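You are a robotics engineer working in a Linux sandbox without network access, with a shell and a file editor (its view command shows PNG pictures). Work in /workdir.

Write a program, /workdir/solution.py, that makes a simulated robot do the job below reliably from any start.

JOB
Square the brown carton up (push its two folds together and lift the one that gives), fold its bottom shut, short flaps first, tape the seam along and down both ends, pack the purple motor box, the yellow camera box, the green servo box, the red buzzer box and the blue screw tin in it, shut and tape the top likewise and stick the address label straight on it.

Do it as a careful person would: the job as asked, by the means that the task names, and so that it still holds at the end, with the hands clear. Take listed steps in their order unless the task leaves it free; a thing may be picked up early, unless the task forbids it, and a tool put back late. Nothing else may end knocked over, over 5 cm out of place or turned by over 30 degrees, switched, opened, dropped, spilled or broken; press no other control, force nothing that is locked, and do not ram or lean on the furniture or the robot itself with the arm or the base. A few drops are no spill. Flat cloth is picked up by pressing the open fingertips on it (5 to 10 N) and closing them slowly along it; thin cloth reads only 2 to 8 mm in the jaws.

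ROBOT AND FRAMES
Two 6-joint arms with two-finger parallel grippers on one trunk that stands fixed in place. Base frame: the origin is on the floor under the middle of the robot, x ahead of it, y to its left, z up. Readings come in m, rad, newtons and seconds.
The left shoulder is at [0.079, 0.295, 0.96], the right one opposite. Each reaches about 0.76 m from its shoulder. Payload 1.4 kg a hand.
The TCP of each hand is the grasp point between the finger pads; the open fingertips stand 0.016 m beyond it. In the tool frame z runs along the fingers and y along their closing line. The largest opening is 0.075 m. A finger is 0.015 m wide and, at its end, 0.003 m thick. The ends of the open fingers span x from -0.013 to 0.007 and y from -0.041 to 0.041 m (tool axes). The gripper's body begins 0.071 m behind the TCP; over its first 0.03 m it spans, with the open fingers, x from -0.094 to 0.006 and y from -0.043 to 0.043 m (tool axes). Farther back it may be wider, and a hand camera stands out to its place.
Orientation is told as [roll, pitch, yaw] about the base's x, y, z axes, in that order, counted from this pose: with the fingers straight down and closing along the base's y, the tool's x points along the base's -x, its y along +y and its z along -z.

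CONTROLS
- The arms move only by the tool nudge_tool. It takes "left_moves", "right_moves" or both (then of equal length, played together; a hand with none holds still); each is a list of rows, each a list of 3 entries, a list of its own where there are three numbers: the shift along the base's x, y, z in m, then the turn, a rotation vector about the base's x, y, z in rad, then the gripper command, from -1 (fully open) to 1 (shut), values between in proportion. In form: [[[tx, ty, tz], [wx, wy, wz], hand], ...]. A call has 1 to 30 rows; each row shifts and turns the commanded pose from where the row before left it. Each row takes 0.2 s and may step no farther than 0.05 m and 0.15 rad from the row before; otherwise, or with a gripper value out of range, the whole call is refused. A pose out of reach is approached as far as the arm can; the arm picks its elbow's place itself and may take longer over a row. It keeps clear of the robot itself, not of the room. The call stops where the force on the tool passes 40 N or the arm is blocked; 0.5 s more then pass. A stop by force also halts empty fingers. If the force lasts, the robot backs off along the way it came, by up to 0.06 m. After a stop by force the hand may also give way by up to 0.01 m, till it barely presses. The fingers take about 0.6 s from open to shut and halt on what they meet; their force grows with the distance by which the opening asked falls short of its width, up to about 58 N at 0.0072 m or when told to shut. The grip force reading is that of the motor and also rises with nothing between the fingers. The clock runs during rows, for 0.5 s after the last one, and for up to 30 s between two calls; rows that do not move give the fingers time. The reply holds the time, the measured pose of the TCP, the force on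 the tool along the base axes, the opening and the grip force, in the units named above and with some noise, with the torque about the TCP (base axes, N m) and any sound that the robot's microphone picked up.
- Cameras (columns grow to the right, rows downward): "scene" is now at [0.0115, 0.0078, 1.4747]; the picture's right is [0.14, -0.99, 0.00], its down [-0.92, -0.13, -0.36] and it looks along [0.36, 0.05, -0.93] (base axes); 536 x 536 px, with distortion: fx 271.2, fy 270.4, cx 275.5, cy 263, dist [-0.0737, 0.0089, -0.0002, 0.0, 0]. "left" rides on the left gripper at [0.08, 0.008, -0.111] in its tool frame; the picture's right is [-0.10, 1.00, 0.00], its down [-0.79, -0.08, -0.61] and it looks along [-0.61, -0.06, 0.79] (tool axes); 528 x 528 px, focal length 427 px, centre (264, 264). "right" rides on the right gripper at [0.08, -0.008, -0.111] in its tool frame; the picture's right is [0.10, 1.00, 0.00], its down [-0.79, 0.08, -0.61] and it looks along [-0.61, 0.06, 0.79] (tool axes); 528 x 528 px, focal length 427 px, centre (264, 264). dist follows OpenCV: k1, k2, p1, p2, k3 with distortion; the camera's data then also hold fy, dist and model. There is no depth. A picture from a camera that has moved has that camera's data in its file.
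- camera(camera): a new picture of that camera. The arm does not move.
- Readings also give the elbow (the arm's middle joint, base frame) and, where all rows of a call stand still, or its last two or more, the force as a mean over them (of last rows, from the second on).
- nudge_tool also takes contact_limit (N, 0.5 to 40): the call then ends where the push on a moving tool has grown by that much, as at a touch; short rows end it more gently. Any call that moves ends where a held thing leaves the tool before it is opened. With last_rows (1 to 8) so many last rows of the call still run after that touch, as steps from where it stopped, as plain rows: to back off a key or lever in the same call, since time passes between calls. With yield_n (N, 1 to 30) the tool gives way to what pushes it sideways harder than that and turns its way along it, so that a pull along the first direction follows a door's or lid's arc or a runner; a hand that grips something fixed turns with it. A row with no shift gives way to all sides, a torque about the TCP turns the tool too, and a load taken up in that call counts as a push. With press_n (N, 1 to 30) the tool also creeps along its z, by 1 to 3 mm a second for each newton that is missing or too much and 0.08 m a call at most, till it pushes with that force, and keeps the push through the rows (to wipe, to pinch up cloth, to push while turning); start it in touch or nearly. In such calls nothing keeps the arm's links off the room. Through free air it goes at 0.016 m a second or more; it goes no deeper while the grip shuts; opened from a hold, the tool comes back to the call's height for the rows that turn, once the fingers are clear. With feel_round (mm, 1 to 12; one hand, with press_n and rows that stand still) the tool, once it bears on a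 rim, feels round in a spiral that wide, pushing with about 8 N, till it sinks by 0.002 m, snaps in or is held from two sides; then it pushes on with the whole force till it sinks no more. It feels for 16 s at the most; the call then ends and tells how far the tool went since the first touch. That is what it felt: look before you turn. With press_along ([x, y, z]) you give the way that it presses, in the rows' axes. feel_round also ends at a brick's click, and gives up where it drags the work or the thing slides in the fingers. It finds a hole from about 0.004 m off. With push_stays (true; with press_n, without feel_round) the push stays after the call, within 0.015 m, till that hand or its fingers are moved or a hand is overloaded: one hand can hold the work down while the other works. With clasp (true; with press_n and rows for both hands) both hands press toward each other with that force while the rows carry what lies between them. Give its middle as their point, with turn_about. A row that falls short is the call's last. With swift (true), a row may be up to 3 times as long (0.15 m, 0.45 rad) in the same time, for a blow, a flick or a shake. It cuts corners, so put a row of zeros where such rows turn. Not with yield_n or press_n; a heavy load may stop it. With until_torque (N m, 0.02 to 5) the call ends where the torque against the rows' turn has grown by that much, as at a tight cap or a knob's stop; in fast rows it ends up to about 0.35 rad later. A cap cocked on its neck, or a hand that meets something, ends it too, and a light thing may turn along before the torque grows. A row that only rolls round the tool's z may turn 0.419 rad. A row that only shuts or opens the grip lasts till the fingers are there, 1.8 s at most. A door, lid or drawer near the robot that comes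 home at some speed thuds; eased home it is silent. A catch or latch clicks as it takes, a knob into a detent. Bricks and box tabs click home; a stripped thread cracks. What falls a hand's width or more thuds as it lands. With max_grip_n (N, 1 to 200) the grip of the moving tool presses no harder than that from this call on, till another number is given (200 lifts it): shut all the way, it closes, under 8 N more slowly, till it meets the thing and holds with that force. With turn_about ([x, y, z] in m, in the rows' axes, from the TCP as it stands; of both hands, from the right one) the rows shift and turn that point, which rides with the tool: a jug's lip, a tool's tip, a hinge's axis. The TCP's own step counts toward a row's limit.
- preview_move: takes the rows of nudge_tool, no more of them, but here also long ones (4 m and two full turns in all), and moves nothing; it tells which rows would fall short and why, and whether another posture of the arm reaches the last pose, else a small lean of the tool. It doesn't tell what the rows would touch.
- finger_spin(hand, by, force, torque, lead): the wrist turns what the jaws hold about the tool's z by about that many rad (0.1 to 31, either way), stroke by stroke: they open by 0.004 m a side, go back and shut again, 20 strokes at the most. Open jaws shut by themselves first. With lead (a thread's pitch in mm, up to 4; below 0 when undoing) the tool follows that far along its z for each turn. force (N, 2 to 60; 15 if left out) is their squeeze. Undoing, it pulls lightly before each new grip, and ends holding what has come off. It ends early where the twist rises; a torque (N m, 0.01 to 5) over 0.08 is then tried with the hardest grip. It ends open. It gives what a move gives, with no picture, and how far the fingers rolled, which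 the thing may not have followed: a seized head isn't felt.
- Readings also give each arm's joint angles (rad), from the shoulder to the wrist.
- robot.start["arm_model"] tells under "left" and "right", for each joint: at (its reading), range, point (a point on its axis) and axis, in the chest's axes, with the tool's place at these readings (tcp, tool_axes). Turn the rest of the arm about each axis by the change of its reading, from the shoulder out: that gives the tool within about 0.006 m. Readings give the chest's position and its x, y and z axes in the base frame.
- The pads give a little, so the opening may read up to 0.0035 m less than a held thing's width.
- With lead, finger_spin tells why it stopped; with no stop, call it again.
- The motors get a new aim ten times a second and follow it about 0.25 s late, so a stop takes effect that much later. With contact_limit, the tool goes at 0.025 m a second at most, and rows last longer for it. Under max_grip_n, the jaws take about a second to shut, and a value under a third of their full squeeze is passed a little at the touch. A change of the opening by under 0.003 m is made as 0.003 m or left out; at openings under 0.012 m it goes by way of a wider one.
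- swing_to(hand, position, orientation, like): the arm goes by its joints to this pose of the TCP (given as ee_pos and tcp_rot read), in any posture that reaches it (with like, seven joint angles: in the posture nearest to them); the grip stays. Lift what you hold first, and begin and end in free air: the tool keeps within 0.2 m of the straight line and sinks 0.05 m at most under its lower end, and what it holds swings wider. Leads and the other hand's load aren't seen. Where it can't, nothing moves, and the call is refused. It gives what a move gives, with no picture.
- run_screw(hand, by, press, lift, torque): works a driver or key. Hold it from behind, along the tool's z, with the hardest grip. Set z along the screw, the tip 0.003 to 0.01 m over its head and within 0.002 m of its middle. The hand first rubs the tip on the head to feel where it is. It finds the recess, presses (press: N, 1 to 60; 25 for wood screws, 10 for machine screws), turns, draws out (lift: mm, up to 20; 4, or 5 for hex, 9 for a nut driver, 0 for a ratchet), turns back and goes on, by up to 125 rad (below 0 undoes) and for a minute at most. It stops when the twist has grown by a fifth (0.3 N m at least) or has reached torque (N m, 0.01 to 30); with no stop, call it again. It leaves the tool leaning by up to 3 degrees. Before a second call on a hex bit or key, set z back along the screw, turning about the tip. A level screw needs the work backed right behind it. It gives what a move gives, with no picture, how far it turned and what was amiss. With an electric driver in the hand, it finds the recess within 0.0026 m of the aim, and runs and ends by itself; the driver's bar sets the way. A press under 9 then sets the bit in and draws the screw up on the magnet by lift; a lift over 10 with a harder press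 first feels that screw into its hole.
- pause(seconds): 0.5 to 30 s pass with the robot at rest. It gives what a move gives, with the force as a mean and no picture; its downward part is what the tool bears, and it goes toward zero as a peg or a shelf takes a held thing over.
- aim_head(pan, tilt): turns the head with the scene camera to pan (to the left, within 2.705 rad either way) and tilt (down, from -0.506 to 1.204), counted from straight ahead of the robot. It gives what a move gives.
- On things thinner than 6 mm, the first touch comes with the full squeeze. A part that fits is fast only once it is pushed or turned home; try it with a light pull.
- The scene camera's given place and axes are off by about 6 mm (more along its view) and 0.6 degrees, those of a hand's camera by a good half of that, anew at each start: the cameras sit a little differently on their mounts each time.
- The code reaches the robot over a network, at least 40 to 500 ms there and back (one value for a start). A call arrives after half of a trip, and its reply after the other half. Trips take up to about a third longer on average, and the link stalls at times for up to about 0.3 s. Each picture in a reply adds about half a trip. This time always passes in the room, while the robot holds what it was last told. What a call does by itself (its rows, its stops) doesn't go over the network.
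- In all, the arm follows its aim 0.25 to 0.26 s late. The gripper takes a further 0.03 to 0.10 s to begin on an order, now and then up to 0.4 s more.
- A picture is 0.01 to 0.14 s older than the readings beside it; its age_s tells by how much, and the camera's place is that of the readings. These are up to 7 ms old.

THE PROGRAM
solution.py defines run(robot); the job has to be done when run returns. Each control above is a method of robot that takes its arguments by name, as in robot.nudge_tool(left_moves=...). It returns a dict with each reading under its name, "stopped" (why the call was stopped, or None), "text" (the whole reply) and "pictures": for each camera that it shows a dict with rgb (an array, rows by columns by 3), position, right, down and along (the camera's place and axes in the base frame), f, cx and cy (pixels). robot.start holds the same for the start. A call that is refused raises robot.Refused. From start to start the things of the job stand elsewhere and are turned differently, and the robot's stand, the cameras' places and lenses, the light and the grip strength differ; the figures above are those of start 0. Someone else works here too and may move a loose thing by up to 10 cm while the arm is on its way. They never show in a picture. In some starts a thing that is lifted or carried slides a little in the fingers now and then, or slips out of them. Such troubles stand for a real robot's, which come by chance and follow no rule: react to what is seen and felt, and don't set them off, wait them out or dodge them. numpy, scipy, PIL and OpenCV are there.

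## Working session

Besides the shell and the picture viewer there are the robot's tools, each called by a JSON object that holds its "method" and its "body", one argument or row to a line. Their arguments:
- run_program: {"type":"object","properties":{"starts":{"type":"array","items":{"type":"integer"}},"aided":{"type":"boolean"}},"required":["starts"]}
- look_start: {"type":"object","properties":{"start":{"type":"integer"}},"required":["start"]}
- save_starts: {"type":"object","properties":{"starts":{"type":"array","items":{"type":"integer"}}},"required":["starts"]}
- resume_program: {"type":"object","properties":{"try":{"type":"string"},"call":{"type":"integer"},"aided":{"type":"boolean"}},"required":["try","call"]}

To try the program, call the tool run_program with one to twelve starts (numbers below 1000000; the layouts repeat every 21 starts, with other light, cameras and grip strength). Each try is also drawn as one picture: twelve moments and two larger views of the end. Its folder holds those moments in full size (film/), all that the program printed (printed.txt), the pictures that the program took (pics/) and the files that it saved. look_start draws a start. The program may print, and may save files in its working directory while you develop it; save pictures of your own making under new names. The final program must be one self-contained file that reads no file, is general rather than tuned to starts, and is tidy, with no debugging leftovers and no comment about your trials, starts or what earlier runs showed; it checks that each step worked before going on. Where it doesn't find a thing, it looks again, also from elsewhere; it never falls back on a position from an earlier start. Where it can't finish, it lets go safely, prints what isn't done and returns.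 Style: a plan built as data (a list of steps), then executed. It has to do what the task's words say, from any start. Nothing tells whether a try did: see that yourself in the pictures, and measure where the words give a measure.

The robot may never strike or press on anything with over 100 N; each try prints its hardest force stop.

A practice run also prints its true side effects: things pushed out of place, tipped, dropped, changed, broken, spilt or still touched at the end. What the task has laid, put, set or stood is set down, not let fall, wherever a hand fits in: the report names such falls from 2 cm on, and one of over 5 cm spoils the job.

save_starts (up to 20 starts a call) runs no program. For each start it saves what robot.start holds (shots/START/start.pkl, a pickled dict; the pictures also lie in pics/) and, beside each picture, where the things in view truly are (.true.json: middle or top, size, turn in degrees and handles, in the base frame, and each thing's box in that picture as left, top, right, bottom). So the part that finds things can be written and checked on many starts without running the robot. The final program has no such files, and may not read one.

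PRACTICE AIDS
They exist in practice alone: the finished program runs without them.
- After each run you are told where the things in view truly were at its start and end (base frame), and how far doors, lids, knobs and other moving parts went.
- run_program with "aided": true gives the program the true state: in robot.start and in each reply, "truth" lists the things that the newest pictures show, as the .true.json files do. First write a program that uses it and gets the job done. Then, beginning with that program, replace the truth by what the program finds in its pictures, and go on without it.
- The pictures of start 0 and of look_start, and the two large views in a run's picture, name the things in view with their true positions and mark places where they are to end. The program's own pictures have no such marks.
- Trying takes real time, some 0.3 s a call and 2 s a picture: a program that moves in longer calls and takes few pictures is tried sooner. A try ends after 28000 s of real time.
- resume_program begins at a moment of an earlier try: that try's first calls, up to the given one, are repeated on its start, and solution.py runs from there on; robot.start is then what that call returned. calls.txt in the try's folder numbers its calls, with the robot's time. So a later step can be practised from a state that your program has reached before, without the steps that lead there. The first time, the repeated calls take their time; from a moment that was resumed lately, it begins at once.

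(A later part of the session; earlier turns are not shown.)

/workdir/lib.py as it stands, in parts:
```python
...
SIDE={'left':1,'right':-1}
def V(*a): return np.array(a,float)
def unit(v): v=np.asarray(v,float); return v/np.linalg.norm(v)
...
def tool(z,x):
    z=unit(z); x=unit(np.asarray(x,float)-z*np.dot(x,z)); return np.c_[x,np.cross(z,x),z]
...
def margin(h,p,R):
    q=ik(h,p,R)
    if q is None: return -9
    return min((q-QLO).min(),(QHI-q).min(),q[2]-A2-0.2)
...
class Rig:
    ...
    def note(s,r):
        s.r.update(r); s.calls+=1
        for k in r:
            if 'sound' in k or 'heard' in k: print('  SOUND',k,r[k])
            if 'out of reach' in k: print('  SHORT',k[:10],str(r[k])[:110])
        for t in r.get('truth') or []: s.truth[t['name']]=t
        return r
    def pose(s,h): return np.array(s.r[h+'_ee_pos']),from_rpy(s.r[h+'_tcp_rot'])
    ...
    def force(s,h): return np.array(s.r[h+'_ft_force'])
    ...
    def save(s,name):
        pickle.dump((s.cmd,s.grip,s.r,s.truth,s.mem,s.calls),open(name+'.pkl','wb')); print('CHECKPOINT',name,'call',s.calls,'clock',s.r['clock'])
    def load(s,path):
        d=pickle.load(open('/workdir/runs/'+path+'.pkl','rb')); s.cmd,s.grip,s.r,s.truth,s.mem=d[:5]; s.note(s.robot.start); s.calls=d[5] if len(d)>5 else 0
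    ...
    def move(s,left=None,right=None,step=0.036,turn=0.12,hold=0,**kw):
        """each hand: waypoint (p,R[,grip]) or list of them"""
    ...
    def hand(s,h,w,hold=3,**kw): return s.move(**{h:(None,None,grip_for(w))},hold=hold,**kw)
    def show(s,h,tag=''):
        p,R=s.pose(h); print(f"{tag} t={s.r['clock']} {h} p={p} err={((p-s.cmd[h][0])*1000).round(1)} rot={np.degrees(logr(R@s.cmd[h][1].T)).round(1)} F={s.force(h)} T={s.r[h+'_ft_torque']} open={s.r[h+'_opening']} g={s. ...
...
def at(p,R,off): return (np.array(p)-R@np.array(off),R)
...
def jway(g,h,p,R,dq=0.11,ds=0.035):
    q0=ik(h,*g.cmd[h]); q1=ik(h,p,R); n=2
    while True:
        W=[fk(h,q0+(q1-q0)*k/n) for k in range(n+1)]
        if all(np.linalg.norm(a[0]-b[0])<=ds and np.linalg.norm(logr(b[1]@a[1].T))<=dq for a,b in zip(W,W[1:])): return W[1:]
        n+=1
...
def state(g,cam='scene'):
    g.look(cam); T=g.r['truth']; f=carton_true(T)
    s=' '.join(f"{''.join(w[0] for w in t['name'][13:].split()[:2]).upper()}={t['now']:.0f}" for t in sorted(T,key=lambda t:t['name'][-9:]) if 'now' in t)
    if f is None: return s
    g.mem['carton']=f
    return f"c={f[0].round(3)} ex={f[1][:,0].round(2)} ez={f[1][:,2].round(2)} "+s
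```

{"method": "resume_program", "body": {
  "try": "035_start4",
  "call": 86,
  "aided": true
}}

```text
start 4: the program ran to its end; ended at 125 s after 22 calls; force stops 0; side effects: pc carton left bottom is still touched; picture: runs/037_start4/film.png
truly, at the start (base frame, m): brown carton middle [0.453, 0.122, 0.742], turned -90.0 degrees; purple motor box middle [0.457, 0.342, 0.764], turned 11.0 degrees; brown carton inside top [0.414, 0.122, 0.818], turned -90.0 degrees; yellow camera box middle [0.638, -0.199, 0.758], turned -35.0 degrees; green servo box middle [0.503, -0.2, 0.757], turned -158.0 degrees; red buzzer box middle [0.374, 0.324, 0.753], turned 97.0 degrees; blue screw tin middle [0.631, -0.108, 0.756], turned -2.0 degrees; address label middle [0.608, 0.371, 0.815], turned -114.0 degrees; brown carton left bottom flap middle [0.373, 0.157, 0.748], turned to 0.0 degrees (shut 90.0, open 0.0); brown carton front bottom flap middle [0.37, 0.122, 0.742], turned to 0.0 degrees (shut 90.0, open 0.0); brown carton left wall middle [0.453, 0.157, 0.748], turned to 2.0 degrees (shut 90.0, open 0.0); brown carton left top flap middle [0.533, 0.158, 0.748], turned to 0.0 degrees (shut 90.0, open 0.0); red tape gun middle [0.534, -0.318, 0.769], turned 3.0 degrees; brown carton front top flap middle [0.537, 0.122, 0.742], turned to 0.0 degrees (shut 90.0, open 0.0); brown carton back bottom flap middle [0.37, -0.028, 0.751], turned to 0.0 degrees (shut 90.0, open 0.0); brown carton back wall middle [0.454, -0.028, 0.751], turned to 178.0 degrees (shut 90.0, open 0.0)
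truly, at the end (base frame, m): brown carton middle [0.402, 0.111, 0.861], turned -88.0 degrees; purple motor box middle [0.457, 0.342, 0.764], turned 11.0 degrees; brown carton inside top [0.479, 0.114, 0.901], turned -88.0 degrees; yellow camera box middle [0.638, -0.199, 0.758], turned -35.0 degrees; green servo box middle [0.503, -0.2, 0.757], turned -158.0 degrees; red buzzer box middle [0.374, 0.324, 0.753], turned 97.0 degrees; blue screw tin middle [0.631, -0.108, 0.756], turned -2.0 degrees; address label middle [0.608, 0.371, 0.815], turned -114.0 degrees; brown carton left bottom flap middle [0.474, 0.192, 0.928], turned to 49.3 degrees (shut 90.0, open 0.0); brown carton left wall middle [0.475, 0.221, 0.861], turned to 86.4 degrees (shut 90.0, open 0.0); brown carton front bottom flap middle [0.402, 0.111, 0.945], turned to -0.3 degrees (shut 90.0, open 0.0); brown carton left top flap middle [0.475, 0.22, 0.781], turned to 1.2 degrees (shut 90.0, open 0.0); brown carton back bottom flap middle [0.558, 0.108, 0.945], turned to -3.9 degrees (shut 90.0, open 0.0); brown carton back wall middle [0.556, 0.108, 0.861], turned to 93.6 degrees (shut 90.0, open 0.0); brown carton right bottom flap middle [0.483, -0.003, 0.941], turned to -0.0 degrees (shut 90.0, open 0.0); brown carton front top flap middle [0.401, 0.111, 0.778], turned to -0.9 degrees (shut 90.0, open 0.0)
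truly, parts that move: brown carton left bottom flap turns from 90 (shut) to 0 (open) degrees: 0 at the start, 0 to 49.3 on the way, 49.3 at the end; brown carton front bottom flap turns from 90 (shut) to 0 (open) degrees: 0 at the start, -0.3 to 0.1 on the way, -0.3 at the end; brown carton left wall turns from 90 (shut) to 0 (open) degrees: 2 at the start, 2 to 86.4 on the way, 86.4 at the end; brown carton left top flap turns from 90 (shut) to 0 (open) degrees: 0 at the start, 0 to 1.3 on the way, 1.2 at the end; brown carton front top flap turns from 90 (shut) to 0 (open) degrees: 0 at the start, -1.3 to 0.3 on the way, -0.9 at the end; brown carton back bottom flap turns from 90 (shut) to 0 (open) degrees: 0 at the start, -3.9 to 0 on the way, -3.9 at the end; brown carton back wall turns from 90 (shut) to 0 (open) degrees: 178 at the start, 93.6 to 178 on the way, 93.6 at the end; brown carton right bottom flap turns from 90 (shut) to 0 (open) degrees: -0 at the start, -0 to -0 on the way, -0 at the end
(0.01, 0.066) [ 4.9 -1.8  2.3] [-2. -1. -1.] c=[0.474 0.135 0.861] LW=86 LB=0 FB=0 BB=-4
(0.006, 0.06) [ 2.2 -0.3  8.8] [1. 2. 3.] c=[0.477 0.136 0.862] LW=86 LB=1 FB=0 BB=-4
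(0.0, 0.055) [-0.6  0.3 11.1] [3. 3. 7.] c=[0.479 0.136 0.861] LW=86 LB=4 FB=0 BB=-4
(-0.008, 0.051) [-2.2  0.9 13.5] [ 5.  3. 10.] c=[0.481 0.136 0.861] LW=86 LB=11 FB=0 BB=-4
(-0.016, 0.048) [ 0.5 -0.6 13. ] [ 4.  1. 10.] c=[0.481 0.136 0.861] LW=86 LB=20 FB=0 BB=-4
(-0.024, 0.044) [-1.4  0.6  9.2] [ 1. -0.  9.] c=[0.478 0.136 0.861] LW=86 LB=27 FB=0 BB=-4
(-0.032, 0.038) [-0.8  0.5  7.4] [-1. -1.  7.] c=[0.476 0.136 0.861] LW=86 LB=36 FB=0 BB=-4
(-0.038, 0.028) [0.6 1.8 5.7] [-4. -0.  5.] c=[0.476 0.131 0.861] LW=86 LB=43 FB=0 BB=-4
(-0.04, 0.014) [-0.9  1.8  5.8] [-6. -0.  4.] c=[0.476 0.114 0.861] LW=86 LB=44 FB=-0 BB=-4
(-0.04, -0.002) [-1.7  0.8 11. ] [-1.  4.  8.] c=[0.478 0.109 0.861] LW=86 LB=49 FB=-0 BB=-4
CHECKPOINT a call 108 clock 124.4
```

```bash
cd /workdir
cat > solution.py <<'EOF'
import sys; sys.path.insert(0,'/workdir')
from lib import *
PATH=[(0.010,0.066,0),(0.006,0.060,0),(0.000,0.055,0),(-0.008,0.051,0),(-0.016,0.048,0),(-0.024,0.044,5),(-0.034,0.038,12),(-0.044,0.030,20),(-0.050,0.016,25),(-0.052,-0.002,25)]
MORE=[(-0.050,-0.016,25),(-0.044,-0.030,25),(-0.040,-0.038,25)]
def axes(f,h):
    c,R=f; n=unit(R[:,0]*V(1,1,0))*SIDE[h]; return c,n,np.cross(n,Z)*SIDE[h]
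def wedge(f,h,o,z,tilt=0,pitch=18):
    c,n,m=axes(f,h); c=c+n*0.1135+Z*0.042
    R=tool(-Z+m*np.tan(np.radians(pitch if h=='left' else 26))-n*np.tan(np.radians(tilt)),n)
    return at(c+n*o+Z*z+m*0.012,R,V(-0.010,0,0.016))
def pinch(f,h,dz=0):
    c,n,m=axes(f,h); return c+n*0.06-m*0.0765+Z*(0.045+0.05+dz),tool(-Z-n*0.75,n)
if __name__=='__main__':
    f=pickle.load(open('runs/035_start4/a.pkl','rb'))[4]['f']
    for h in SIDE: print([float(round(margin(h,*wedge(f,h,*a)),2)) for a in PATH+MORE],margin(h,*pinch(f,h)),margin(h,*pinch(f,h,0.06)))
def run(robot):
    g=Rig(robot); g.load('035_start4/a'); f=g.mem['f']; h='left'; k='right'
    g.move(left=(g.cmd['left'][0]+V(-0.05,0.05,0.03),None,1),right=(None,None,0))
    g.move(left=jway(g,h,*wedge(f,h,0.010,0.10)),right=jway(g,k,*pinch(f,k,0.06)),hold=1)
    g.move(right=pinch(f,k),step=0.015); g.hand(k,0); g.move(right=pinch(f,k,-0.003)); g.show(k)
    corr=np.zeros(3)
    def go(A,see=True):
        W=[wedge(f,h,*a) for a in A]
        g.move(**{h:[(p+corr,R) for p,R in W]},step=0.006); e=g.pose(h)[0]-W[-1][0]; corr[0]-=0.7*e[0]
        if see: s=state(g); print(A[-1],g.force(h),(e*1000).round(),s[:21],' '.join(w for w in s.split() if w[:2] in('LW','LB','FB','BB','BT')))
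    for i,a in enumerate(PATH): go([a],i>3)
    g.save('a')
    if g.truth['brown carton left bottom flap']['now']<70: return
    up=(-0.03,0.075,25)
    go([up]); go([(-0.045,0.04,25)]+PATH[-1:]); g.note(robot.pause(seconds=30)); go([up])
    go([(-0.045,0.04,25)]+PATH[-1:],0); go(MORE); go([(-0.05,0.0,25),up]); go(PATH[-1:],0); go(MORE,0); g.note(robot.pause(seconds=15)); go([(-0.05,0.0,25),up])
    g.save('b')
EOF
python3 solution.py
```

```text
[0.5, 0.53, 0.54, 0.55, 0.56, 0.6, 0.65, 0.67, 0.65, 0.65, 0.65, 0.63, 0.62] 0.40147291334937063 0.16229218229283138
[0.18, 0.19, 0.15, 0.06, -0.14, 0.2, 0.43, 0.63, 0.77, 0.81, 0.86, 0.93, 0.96] 0.6505622930946513 0.37481922650344557
```

{"method": "resume_program", "body": {
  "try": "035_start4",
  "call": 86,
  "aided": true
}}

```text
start 4: the program ran to its end; ended at 130 s after 21 calls; force stops 0; side effects: pc carton left bottom is still touched; pc carton right bottom is still touched; pc carton front bottom is still touched; picture: runs/038_start4/film.png
truly, at the start (base frame, m): brown carton middle [0.453, 0.122, 0.742], turned -90.0 degrees; purple motor box middle [0.457, 0.342, 0.764], turned 11.0 degrees; brown carton inside top [0.414, 0.122, 0.818], turned -90.0 degrees; yellow camera box middle [0.638, -0.199, 0.758], turned -35.0 degrees; green servo box middle [0.503, -0.2, 0.757], turned -158.0 degrees; red buzzer box middle [0.374, 0.324, 0.753], turned 97.0 degrees; blue screw tin middle [0.631, -0.108, 0.756], turned -2.0 degrees; address label middle [0.608, 0.371, 0.815], turned -114.0 degrees; brown carton left bottom flap middle [0.373, 0.157, 0.748], turned to 0.0 degrees (shut 90.0, open 0.0); brown carton front bottom flap middle [0.37, 0.122, 0.742], turned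 to 0.0 degrees (shut 90.0, open 0.0); brown carton left wall middle [0.453, 0.157, 0.748], turned to 2.0 degrees (shut 90.0, open 0.0); brown carton left top flap middle [0.533, 0.158, 0.748], turned to 0.0 degrees (shut 90.0, open 0.0); red tape gun middle [0.534, -0.318, 0.769], turned 3.0 degrees; brown carton front top flap middle [0.537, 0.122, 0.742], turned to 0.0 degrees (shut 90.0, open 0.0); brown carton back bottom flap middle [0.37, -0.028, 0.751], turned to 0.0 degrees (shut 90.0, open 0.0); brown carton back wall middle [0.454, -0.028, 0.751], turned to 178.0 degrees (shut 90.0, open 0.0)
truly, at the end (base frame, m): brown carton middle [0.406, 0.142, 0.861], turned -91.0 degrees; purple motor box middle [0.457, 0.342, 0.764], turned 11.0 degrees; brown carton inside top [0.483, 0.14, 0.901], turned -91.0 degrees; yellow camera box middle [0.638, -0.199, 0.758], turned -35.0 degrees; green servo box middle [0.503, -0.2, 0.757], turned -158.0 degrees; red buzzer box middle [0.374, 0.324, 0.753], turned 97.0 degrees; blue screw tin middle [0.631, -0.108, 0.756], turned -2.0 degrees; address label middle [0.608, 0.371, 0.815], turned -114.0 degrees; brown carton left bottom flap middle [0.482, 0.223, 0.934], turned to 35.8 degrees (shut 90.0, open 0.0); brown carton left wall middle [0.485, 0.245, 0.861], turned to 84.2 degrees (shut 90.0, open 0.0); brown carton front bottom flap middle [0.406, 0.142, 0.945], turned to -1.0 degrees (shut 90.0, open 0.0); brown carton right bottom flap middle [0.48, 0.02, 0.941], turned to -2.2 degrees (shut 90.0, open 0.0); brown carton right wall middle [0.481, 0.021, 0.861], turned to 84.2 degrees (shut 90.0, open 0.0); brown carton back bottom flap middle [0.562, 0.124, 0.945], turned to -3.9 degrees (shut 90.0, open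 0.0); brown carton back wall middle [0.559, 0.124, 0.861], turned to 95.8 degrees (shut 90.0, open 0.0); brown carton right top flap middle [0.48, 0.021, 0.781], turned to -0.0 degrees (shut 90.0, open 0.0)
truly, parts that move: brown carton left bottom flap turns from 90 (shut) to 0 (open) degrees: 0 at the start, 0 to 35.8 on the way, 35.8 at the end; brown carton front bottom flap turns from 90 (shut) to 0 (open) degrees: 0 at the start, -1 to 1 on the way, -1 at the end; brown carton left wall turns from 90 (shut) to 0 (open) degrees: 2 at the start, 2 to 86.4 on the way, 84.2 at the end; brown carton left top flap turns from 90 (shut) to 0 (open) degrees: 0 at the start, 0 to 1.3 on the way, 1.3 at the end; brown carton front top flap turns from 90 (shut) to 0 (open) degrees: 0 at the start, -3.2 to 0.5 on the way, -3.2 at the end; brown carton back bottom flap turns from 90 (shut) to 0 (open) degrees: 0 at the start, -3.9 to 0 on the way, -3.9 at the end; brown carton back wall turns from 90 (shut) to 0 (open) degrees: 178 at the start, 93.6 to 178 on the way, 95.8 at the end; brown carton right bottom flap turns from 90 (shut) to 0 (open) degrees: -0 at the start, -3.2 to 1.5 on the way, -2.2 at the end
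 t=117.6 right p=[0.3954 0.0743 0.9533] err=[-2.2 -0.4  0. ] rot=[-0.2  0.6 -0. ] F=[5.5 4.1 5. ] T=[-0.27, 0.14, 0.01] open=0.0025 g=54.0
(-0.016, 0.048, 0) [-1.6 -0.6 13.6] [ 6.  2. 14.] c=[0.483 0.142 0.861] LW=86 LB=20 FB=-1 BB=-4
(-0.024, 0.044, 5) [ 5.3 -0.6  6.1] [1. 0. 7.] c=[0.479 0.142 0.861] LW=86 LB=32 FB=0 BB=-4
(-0.034, 0.038, 12) [3.8 1.9 6.4] [-2.  7.  6.] c=[0.478 0.143 0.861] LW=86 LB=34 FB=0 BB=-4
(-0.044, 0.03, 20) [2.7 6.8 3.4] [-3. 22.  3.] c=[0.479 0.142 0.861] LW=85 LB=34 FB=-0 BB=-4
(-0.05, 0.016, 25) [0.  8.5 7.8] [ 5. 30.  6.] c=[0.48  0.137 0.861] LW=85 LB=34 FB=-0 BB=-4
(-0.052, -0.002, 25) [-0.8 13.4 16.2] [12. 29. 15.] c=[0.482 0.132 0.861] LW=84 LB=36 FB=-1 BB=-4
CHECKPOINT a call 107 clock 129.8
```

```bash
cd /workdir
python3 - <<'EOF'
s=open('/workdir/solution.py').read()
s=s.replace("""g.move(right=pinch(f,k,-0.003)); g.show(k)
""","""g.show(k)
    for i in range(6):
        print(state(g)); T=g.truth; a=T['brown carton left wall']['now'] if any(t['name']=='brown carton left wall' for t in g.r['truth']) else 180-T['brown carton back wall']['now']
        if abs(a-90)<0.7: break
        g.move(right=(g.cmd[k][0]+Y*0.153*np.radians(a-90),None),step=0.003)
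    g.hand(k,0.03); g.move(right=(g.cmd[k][0]+V(0,-0.04,0.06),None)); print(state(g)); f=g.mem['f']=g.mem['carton']
    g.move(left=wedge(f,h,0.010,0.09)); g.save('s')
""")
s=s.replace("(-0.024,0.044,5),(-0.034,0.038,12),(-0.044,0.030,20),(-0.050,0.016,25),(-0.052,-0.002,25)","(-0.024,0.044,0),(-0.032,0.038,0),(-0.038,0.028,0),(-0.040,0.014,0),(-0.042,-0.002,0)")
s=s.replace("MORE=[(-0.050,-0.016,25),(-0.044,-0.030,25),(-0.040,-0.038,25)]","MORE=[(-0.042,-0.016,25),(-0.042,-0.030,25),(-0.040,-0.038,25)]")
open('/workdir/solution.py','w').write(s)
EOF
```

```text
(no output)
```

{"method": "resume_program", "body": {
  "try": "035_start4",
  "call": 86,
  "aided": true
}}

```text
start 4: the program ran to its end; ended at 143 s after 36 calls; force stops 0; side effects: pc carton left bottom is still touched; picture: runs/039_start4/film.png
truly, at the start (base frame, m): brown carton middle [0.453, 0.122, 0.742], turned -90.0 degrees; purple motor box middle [0.457, 0.342, 0.764], turned 11.0 degrees; brown carton inside top [0.414, 0.122, 0.818], turned -90.0 degrees; yellow camera box middle [0.638, -0.199, 0.758], turned -35.0 degrees; green servo box middle [0.503, -0.2, 0.757], turned -158.0 degrees; red buzzer box middle [0.374, 0.324, 0.753], turned 97.0 degrees; blue screw tin middle [0.631, -0.108, 0.756], turned -2.0 degrees; address label middle [0.608, 0.371, 0.815], turned -114.0 degrees; brown carton left bottom flap middle [0.373, 0.157, 0.748], turned to 0.0 degrees (shut 90.0, open 0.0); brown carton front bottom flap middle [0.37, 0.122, 0.742], turned to 0.0 degrees (shut 90.0, open 0.0); brown carton left wall middle [0.453, 0.157, 0.748], turned to 2.0 degrees (shut 90.0, open 0.0); brown carton left top flap middle [0.533, 0.158, 0.748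], turned to 0.0 degrees (shut 90.0, open 0.0); red tape gun middle [0.534, -0.318, 0.769], turned 3.0 degrees; brown carton front top flap middle [0.537, 0.122, 0.742], turned to 0.0 degrees (shut 90.0, open 0.0); brown carton back bottom flap middle [0.37, -0.028, 0.751], turned to 0.0 degrees (shut 90.0, open 0.0); brown carton back wall middle [0.454, -0.028, 0.751], turned to 178.0 degrees (shut 90.0, open 0.0)
truly, at the end (base frame, m): brown carton middle [0.402, 0.044, 0.861], turned -90.0 degrees; purple motor box middle [0.457, 0.342, 0.764], turned 11.0 degrees; brown carton inside top [0.479, 0.044, 0.901], turned -90.0 degrees; yellow camera box middle [0.638, -0.199, 0.758], turned -35.0 degrees; green servo box middle [0.503, -0.2, 0.757], turned -158.0 degrees; red buzzer box middle [0.374, 0.324, 0.753], turned 97.0 degrees; blue screw tin middle [0.631, -0.108, 0.756], turned -2.0 degrees; address label middle [0.608, 0.371, 0.815], turned -114.0 degrees; brown carton left bottom flap middle [0.477, 0.121, 0.928], turned to 50.0 degrees (shut 90.0, open 0.0); brown carton left wall middle [0.48, 0.15, 0.861], turned to 85.6 degrees (shut 90.0, open 0.0); brown carton right bottom flap middle [0.478, -0.075, 0.941], turned to -1.3 degrees (shut 90.0, open 0.0); brown carton front bottom flap middle [0.402, 0.044, 0.945], turned to -1.4 degrees (shut 90.0, open 0.0); brown carton back bottom flap middle [0.558, 0.032, 0.945], turned to -3.9 degrees (shut 90.0, open 0.0); brown carton back wall middle [0.556, 0.032, 0.861], turned to 94.4 degrees (shut 90.0, open 0.0); brown carton right wall middle [0.479, -0.074, 0.861], turned to 85.6 degrees (shut 90.0, open 0.0); brown carton front top flap middle [0.402, 0.044, 0.778], turned to -0.1 degrees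 (shut 90.0, open 0.0)
truly, parts that move: brown carton left bottom flap turns from 90 (shut) to 0 (open) degrees: 0 at the start, 0 to 50 on the way, 50 at the end; brown carton front bottom flap turns from 90 (shut) to 0 (open) degrees: 0 at the start, -1.4 to 1.1 on the way, -1.4 at the end; brown carton left wall turns from 90 (shut) to 0 (open) degrees: 2 at the start, 2 to 86.4 on the way, 85.6 at the end; brown carton left top flap turns from 90 (shut) to 0 (open) degrees: 0 at the start, 0 to 1.3 on the way, 1.2 at the end; brown carton front top flap turns from 90 (shut) to 0 (open) degrees: 0 at the start, -0.1 to 0.1 on the way, -0.1 at the end; brown carton back bottom flap turns from 90 (shut) to 0 (open) degrees: 0 at the start, -3.9 to 0 on the way, -3.9 at the end; brown carton back wall turns from 90 (shut) to 0 (open) degrees: 178 at the start, 93.6 to 178 on the way, 94.4 at the end; brown carton right bottom flap turns from 90 (shut) to 0 (open) degrees: -0 at the start, -2.8 to 1.4 on the way, -1.3 at the end
 t=116.7 right p=[0.3958 0.0747 0.9554] err=[-1.8  0.  -0.9] rot=[-0.1  0.6 -0. ] F=[2.8 3.7 1.7] T=[-0.05, 0.03, -0.05] open=0.0025 g=53.6
c=[0.474 0.143 0.861] ex=[ 0.02  1.   -0.  ] ez=[ 0. -0. -1.] RT=-0 BW=96 RW=84 LW=84 LB=0 FB=1 RB=-3 BB=-4
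c=[0.475 0.131 0.862] ex=[0.02 1.   0.01] ez=[ 0.01  0.01 -1.  ] RT=-0 FT=0 RW=84 LW=84 LB=0 FB=1 RB=-3 BB=-4
c=[0.476 0.115 0.862] ex=[0.02 1.   0.01] ez=[ 0.    0.01 -1.  ] RT=-0 FT=0 RW=85 LW=85 FB=1 LB=0 RB=-3 BB=-4
c=[0.476 0.101 0.862] ex=[0.01 1.   0.  ] ez=[ 0.  0. -1.] RT=-0 FT=0 RW=85 LW=85 FB=1 RB=-3 LB=0 BB=-4
c=[0.476 0.089 0.862] ex=[0.01 1.   0.  ] ez=[ 0.  0. -1.] RT=-0 FT=0 RW=85 LW=85 FB=1 RB=-3 LB=0 BB=-4
c=[0.477 0.075 0.862] ex=[0.02 1.   0.  ] ez=[ 0.  0. -1.] RT=-0 FT=0 RW=86 LW=86 FB=1 RB=-3 LB=0 BB=-4
c=[0.476 0.064 0.861] ex=[ 0.01  1.   -0.  ] ez=[ 0. -0. -1.] RT=-0 BW=94 RW=86 LW=86 RB=-1 LB=0 FB=0 BB=-4
CHECKPOINT s call 106 clock 131.3
(-0.016, 0.048, 0) [-2.2  1.8 14.1] [ 3.  2. 11.] c=[0.482 0.064 0.861] LW=86 LB=15 FB=0 BB=-4
(-0.024, 0.044, 0) [-1.7  0.3 10.7] [ 3.  0. 11.] c=[0.482 0.064 0.861] LW=86 LB=25 FB=0 BB=-4
(-0.032, 0.038, 0) [-1.5  0.2  7.1] [ 0. -1.  9.] c=[0.48  0.064 0.861] LW=86 LB=34 FB=0 BB=-4
(-0.038, 0.028, 0) [-0.6  1.1  5.4] [-2. -0.  6.] c=[0.479 0.062 0.861] LW=86 LB=43 FB=-0 BB=-4
(-0.04, 0.014, 0) [-0.1  1.1  4.7] [-4.  3.  5.] c=[0.478 0.052 0.861] LW=86 LB=46 FB=-1 BB=-4
(-0.042, -0.002, 0) [-1.   2.2 10.9] [-1.  4.  7.] c=[0.479 0.038 0.861] LW=86 LB=50 FB=-1 BB=-4
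CHECKPOINT a call 122 clock 142.6
```

```bash
cd /workdir
cat > solution.py <<'EOF'
import sys; sys.path.insert(0,'/workdir')
from lib import *
def axes(f,h):
    c,R=f; n=unit(R[:,0]*V(1,1,0))*SIDE[h]; return c,n,np.cross(n,Z)*SIDE[h]
def arc(f,h,a,r=0.058,gap=0.002,tilt=30,pitch=15):
    c,n,m=axes(f,h); c=c+n*0.112+Z*0.042; a=np.radians(a); d=-np.sin(a)*n+np.cos(a)*Z; o=np.cos(a)*n+np.sin(a)*Z
    R=tool(-Z+m*np.tan(np.radians(pitch))-n*np.tan(np.radians(tilt)),n)
    return at(c+r*d+gap*o+m*0.005,R,V(-0.008,0,0.016))
def pinch(f,h,dz=0):
    c,n,m=axes(f,h); return c+n*0.045-m*0.0765+Z*(0.045+0.052+dz),tool(-Z-n*0.75,n)
def run(robot):
    g=Rig(robot); g.load('035_start4/a'); f=g.mem['f']; h='left'; k='right'
    g.move(left=(g.cmd['left'][0]+V(-0.05,0.05,0.03),None,1),right=(None,None,0))
    g.move(left=jway(g,h,*arc(f,h,0,0.10,0.03)),right=jway(g,k,*pinch(f,k,0.06)),hold=1)
    g.move(right=pinch(f,k),left=arc(f,h,0,gap=0.02),step=0.015); g.hand(k,0); g.move(right=pinch(f,k,-0.004)); g.show(k)
    g.save('s')
    corr=np.zeros(3)
    def go(A,see=True,fb=1,**kw):
        W=[arc(f,h,a,**kw) for a in A]
        g.move(**{h:[(p+corr*fb,R) for p,R in W]},step=0.008); e=g.pose(h)[0]-W[-1][0]; corr[:]=fb*np.clip(corr-0.8*e,-0.025,0.025)
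        if see: s=state(g); print(A[-1],g.force(h),(e*1000).round(),(corr*1000).round(),s[:21],' '.join(w for w in s.split() if w[:2] in('LW','LB','FB','BB','BT')))
    for i,a in enumerate(range(0,91,10)): go([a],i%2==1)
    g.save('a')
    if g.truth['brown carton left bottom flap']['now']<70: return
    go([70,50,30],fb=0)
    for a in (50,70,80,90): go([a],a==90)
    g.note(robot.pause(seconds=30)); go([70,50,30],fb=0)
    for a in (50,70,85,100,110,120,130): go([a],a==130)
    go([110,90,70,50],fb=0)
    for a in (85,100,110,120,130): go([a],a==130)
    g.note(robot.pause(seconds=15)); go([110,90,70,50],fb=0)
    g.save('b')
EOF
```

```text
(no output)
```

{"method": "resume_program", "body": {
  "try": "035_start4",
  "call": 86,
  "aided": true
}}

```text
start 4: the program ran to its end; ended at 129 s after 20 calls; force stops 0; side effects: pc carton left bottom is still touched; pc carton front bottom is still touched; picture: runs/040_start4/film.png
truly, at the start (base frame, m): brown carton middle [0.453, 0.122, 0.742], turned -90.0 degrees; purple motor box middle [0.457, 0.342, 0.764], turned 11.0 degrees; brown carton inside top [0.414, 0.122, 0.818], turned -90.0 degrees; yellow camera box middle [0.638, -0.199, 0.758], turned -35.0 degrees; green servo box middle [0.503, -0.2, 0.757], turned -158.0 degrees; red buzzer box middle [0.374, 0.324, 0.753], turned 97.0 degrees; blue screw tin middle [0.631, -0.108, 0.756], turned -2.0 degrees; address label middle [0.608, 0.371, 0.815], turned -114.0 degrees; brown carton left bottom flap middle [0.373, 0.157, 0.748], turned to 0.0 degrees (shut 90.0, open 0.0); brown carton front bottom flap middle [0.37, 0.122, 0.742], turned to 0.0 degrees (shut 90.0, open 0.0); brown carton left wall middle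 [0.453, 0.157, 0.748], turned to 2.0 degrees (shut 90.0, open 0.0); brown carton left top flap middle [0.533, 0.158, 0.748], turned to 0.0 degrees (shut 90.0, open 0.0); red tape gun middle [0.534, -0.318, 0.769], turned 3.0 degrees; brown carton front top flap middle [0.537, 0.122, 0.742], turned to 0.0 degrees (shut 90.0, open 0.0); brown carton back bottom flap middle [0.37, -0.028, 0.751], turned to 0.0 degrees (shut 90.0, open 0.0); brown carton back wall middle [0.454, -0.028, 0.751], turned to 178.0 degrees (shut 90.0, open 0.0)
truly, at the end (base frame, m): brown carton middle [0.423, 0.139, 0.861], turned -94.0 degrees; purple motor box middle [0.457, 0.342, 0.764], turned 11.0 degrees; brown carton inside top [0.501, 0.134, 0.899], turned -94.0 degrees; yellow camera box middle [0.638, -0.199, 0.758], turned -35.0 degrees; green servo box middle [0.503, -0.2, 0.757], turned -158.0 degrees; red buzzer box middle [0.374, 0.324, 0.753], turned 97.0 degrees; blue screw tin middle [0.631, -0.108, 0.756], turned -2.0 degrees; address label middle [0.608, 0.371, 0.815], turned -114.0 degrees; brown carton left bottom flap middle [0.5, 0.207, 0.931], turned to 37.6 degrees (shut 90.0, open 0.0); brown carton left wall middle [0.505, 0.229, 0.859], turned to 77.3 degrees (shut 90.0, open 0.0); brown carton front bottom flap middle [0.421, 0.139, 0.945], turned to -6.9 degrees (shut 90.0, open 0.0); brown carton right bottom flap middle [0.492, 0.006, 0.939], turned to -0.0 degrees (shut 90.0, open 0.0); brown carton right wall middle [0.49, 0.006, 0.859], turned to 77.3 degrees (shut 90.0, open 0.0); brown carton back bottom flap middle [0.576, 0.096, 0.941], turned to -3.9 degrees (shut 90.0, open 0.0); brown carton back wall middle [0.571, 0.097, 0.857], turned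 to 102.7 degrees (shut 90.0, open 0.0); brown carton front top flap middle [0.419, 0.139, 0.778], turned to -4.2 degrees (shut 90.0, open 0.0)
truly, parts that move: brown carton left bottom flap turns from 90 (shut) to 0 (open) degrees: 0 at the start, 0 to 37.6 on the way, 37.6 at the end; brown carton front bottom flap turns from 90 (shut) to 0 (open) degrees: 0 at the start, -6.9 to 0.8 on the way, -6.9 at the end; brown carton left wall turns from 90 (shut) to 0 (open) degrees: 2 at the start, 2 to 86.4 on the way, 77.3 at the end; brown carton left top flap turns from 90 (shut) to 0 (open) degrees: 0 at the start, 0 to 1.3 on the way, 1.1 at the end; brown carton front top flap turns from 90 (shut) to 0 (open) degrees: 0 at the start, -4.2 to 1 on the way, -4.2 at the end; brown carton back bottom flap turns from 90 (shut) to 0 (open) degrees: 0 at the start, -3.9 to 0 on the way, -3.9 at the end; brown carton back wall turns from 90 (shut) to 0 (open) degrees: 178 at the start, 93.6 to 178 on the way, 102.7 at the end; brown carton right bottom flap turns from 90 (shut) to 0 (open) degrees: -0 at the start, -0 to 1.4 on the way, -0 at the end
 t=117.6 right p=[0.3957 0.0888 0.9547] err=[-1.9 -0.9  0.4] rot=[-0.4  0.6 -0.2] F=[5.7 5.6 4.9] T=[-0.3, 0.14, -0.04] open=0.0025 g=54.0
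CHECKPOINT s call 91 clock 117.6
10 [-4.7  3.  -3.1] [ 0.  3. -1.] [ 2. -4.  2.] c=[0.478 0.136 0.862] LW=72 LB=8 FB=0 BB=-4
30 [ 1.4 10.7 10.2] [4. 7. 4.] [ -3. -13.  -2.] c=[0.482 0.127 0.861] LW=68 LB=12 FB=-2 BB=-4
50 [-1.1 13.  17.6] [14.  4.  7.] [-21. -19. -13.] c=[0.49  0.122 0.861] LW=72 LB=25 FB=-6 BB=-4
70 [ 0.5 18.4 22.4] [20.  6.  6.] [-25. -25. -24.] c=[0.494 0.119 0.86 ] LW=75 LB=32 FB=-7 BB=-4
90 [-1.8 20.2 28.3] [34.  7. 11.] [-25. -25. -25.] c=[0.496 0.116 0.859] LW=77 LB=38 FB=-7 BB=-4
CHECKPOINT a call 106 clock 128.9
```

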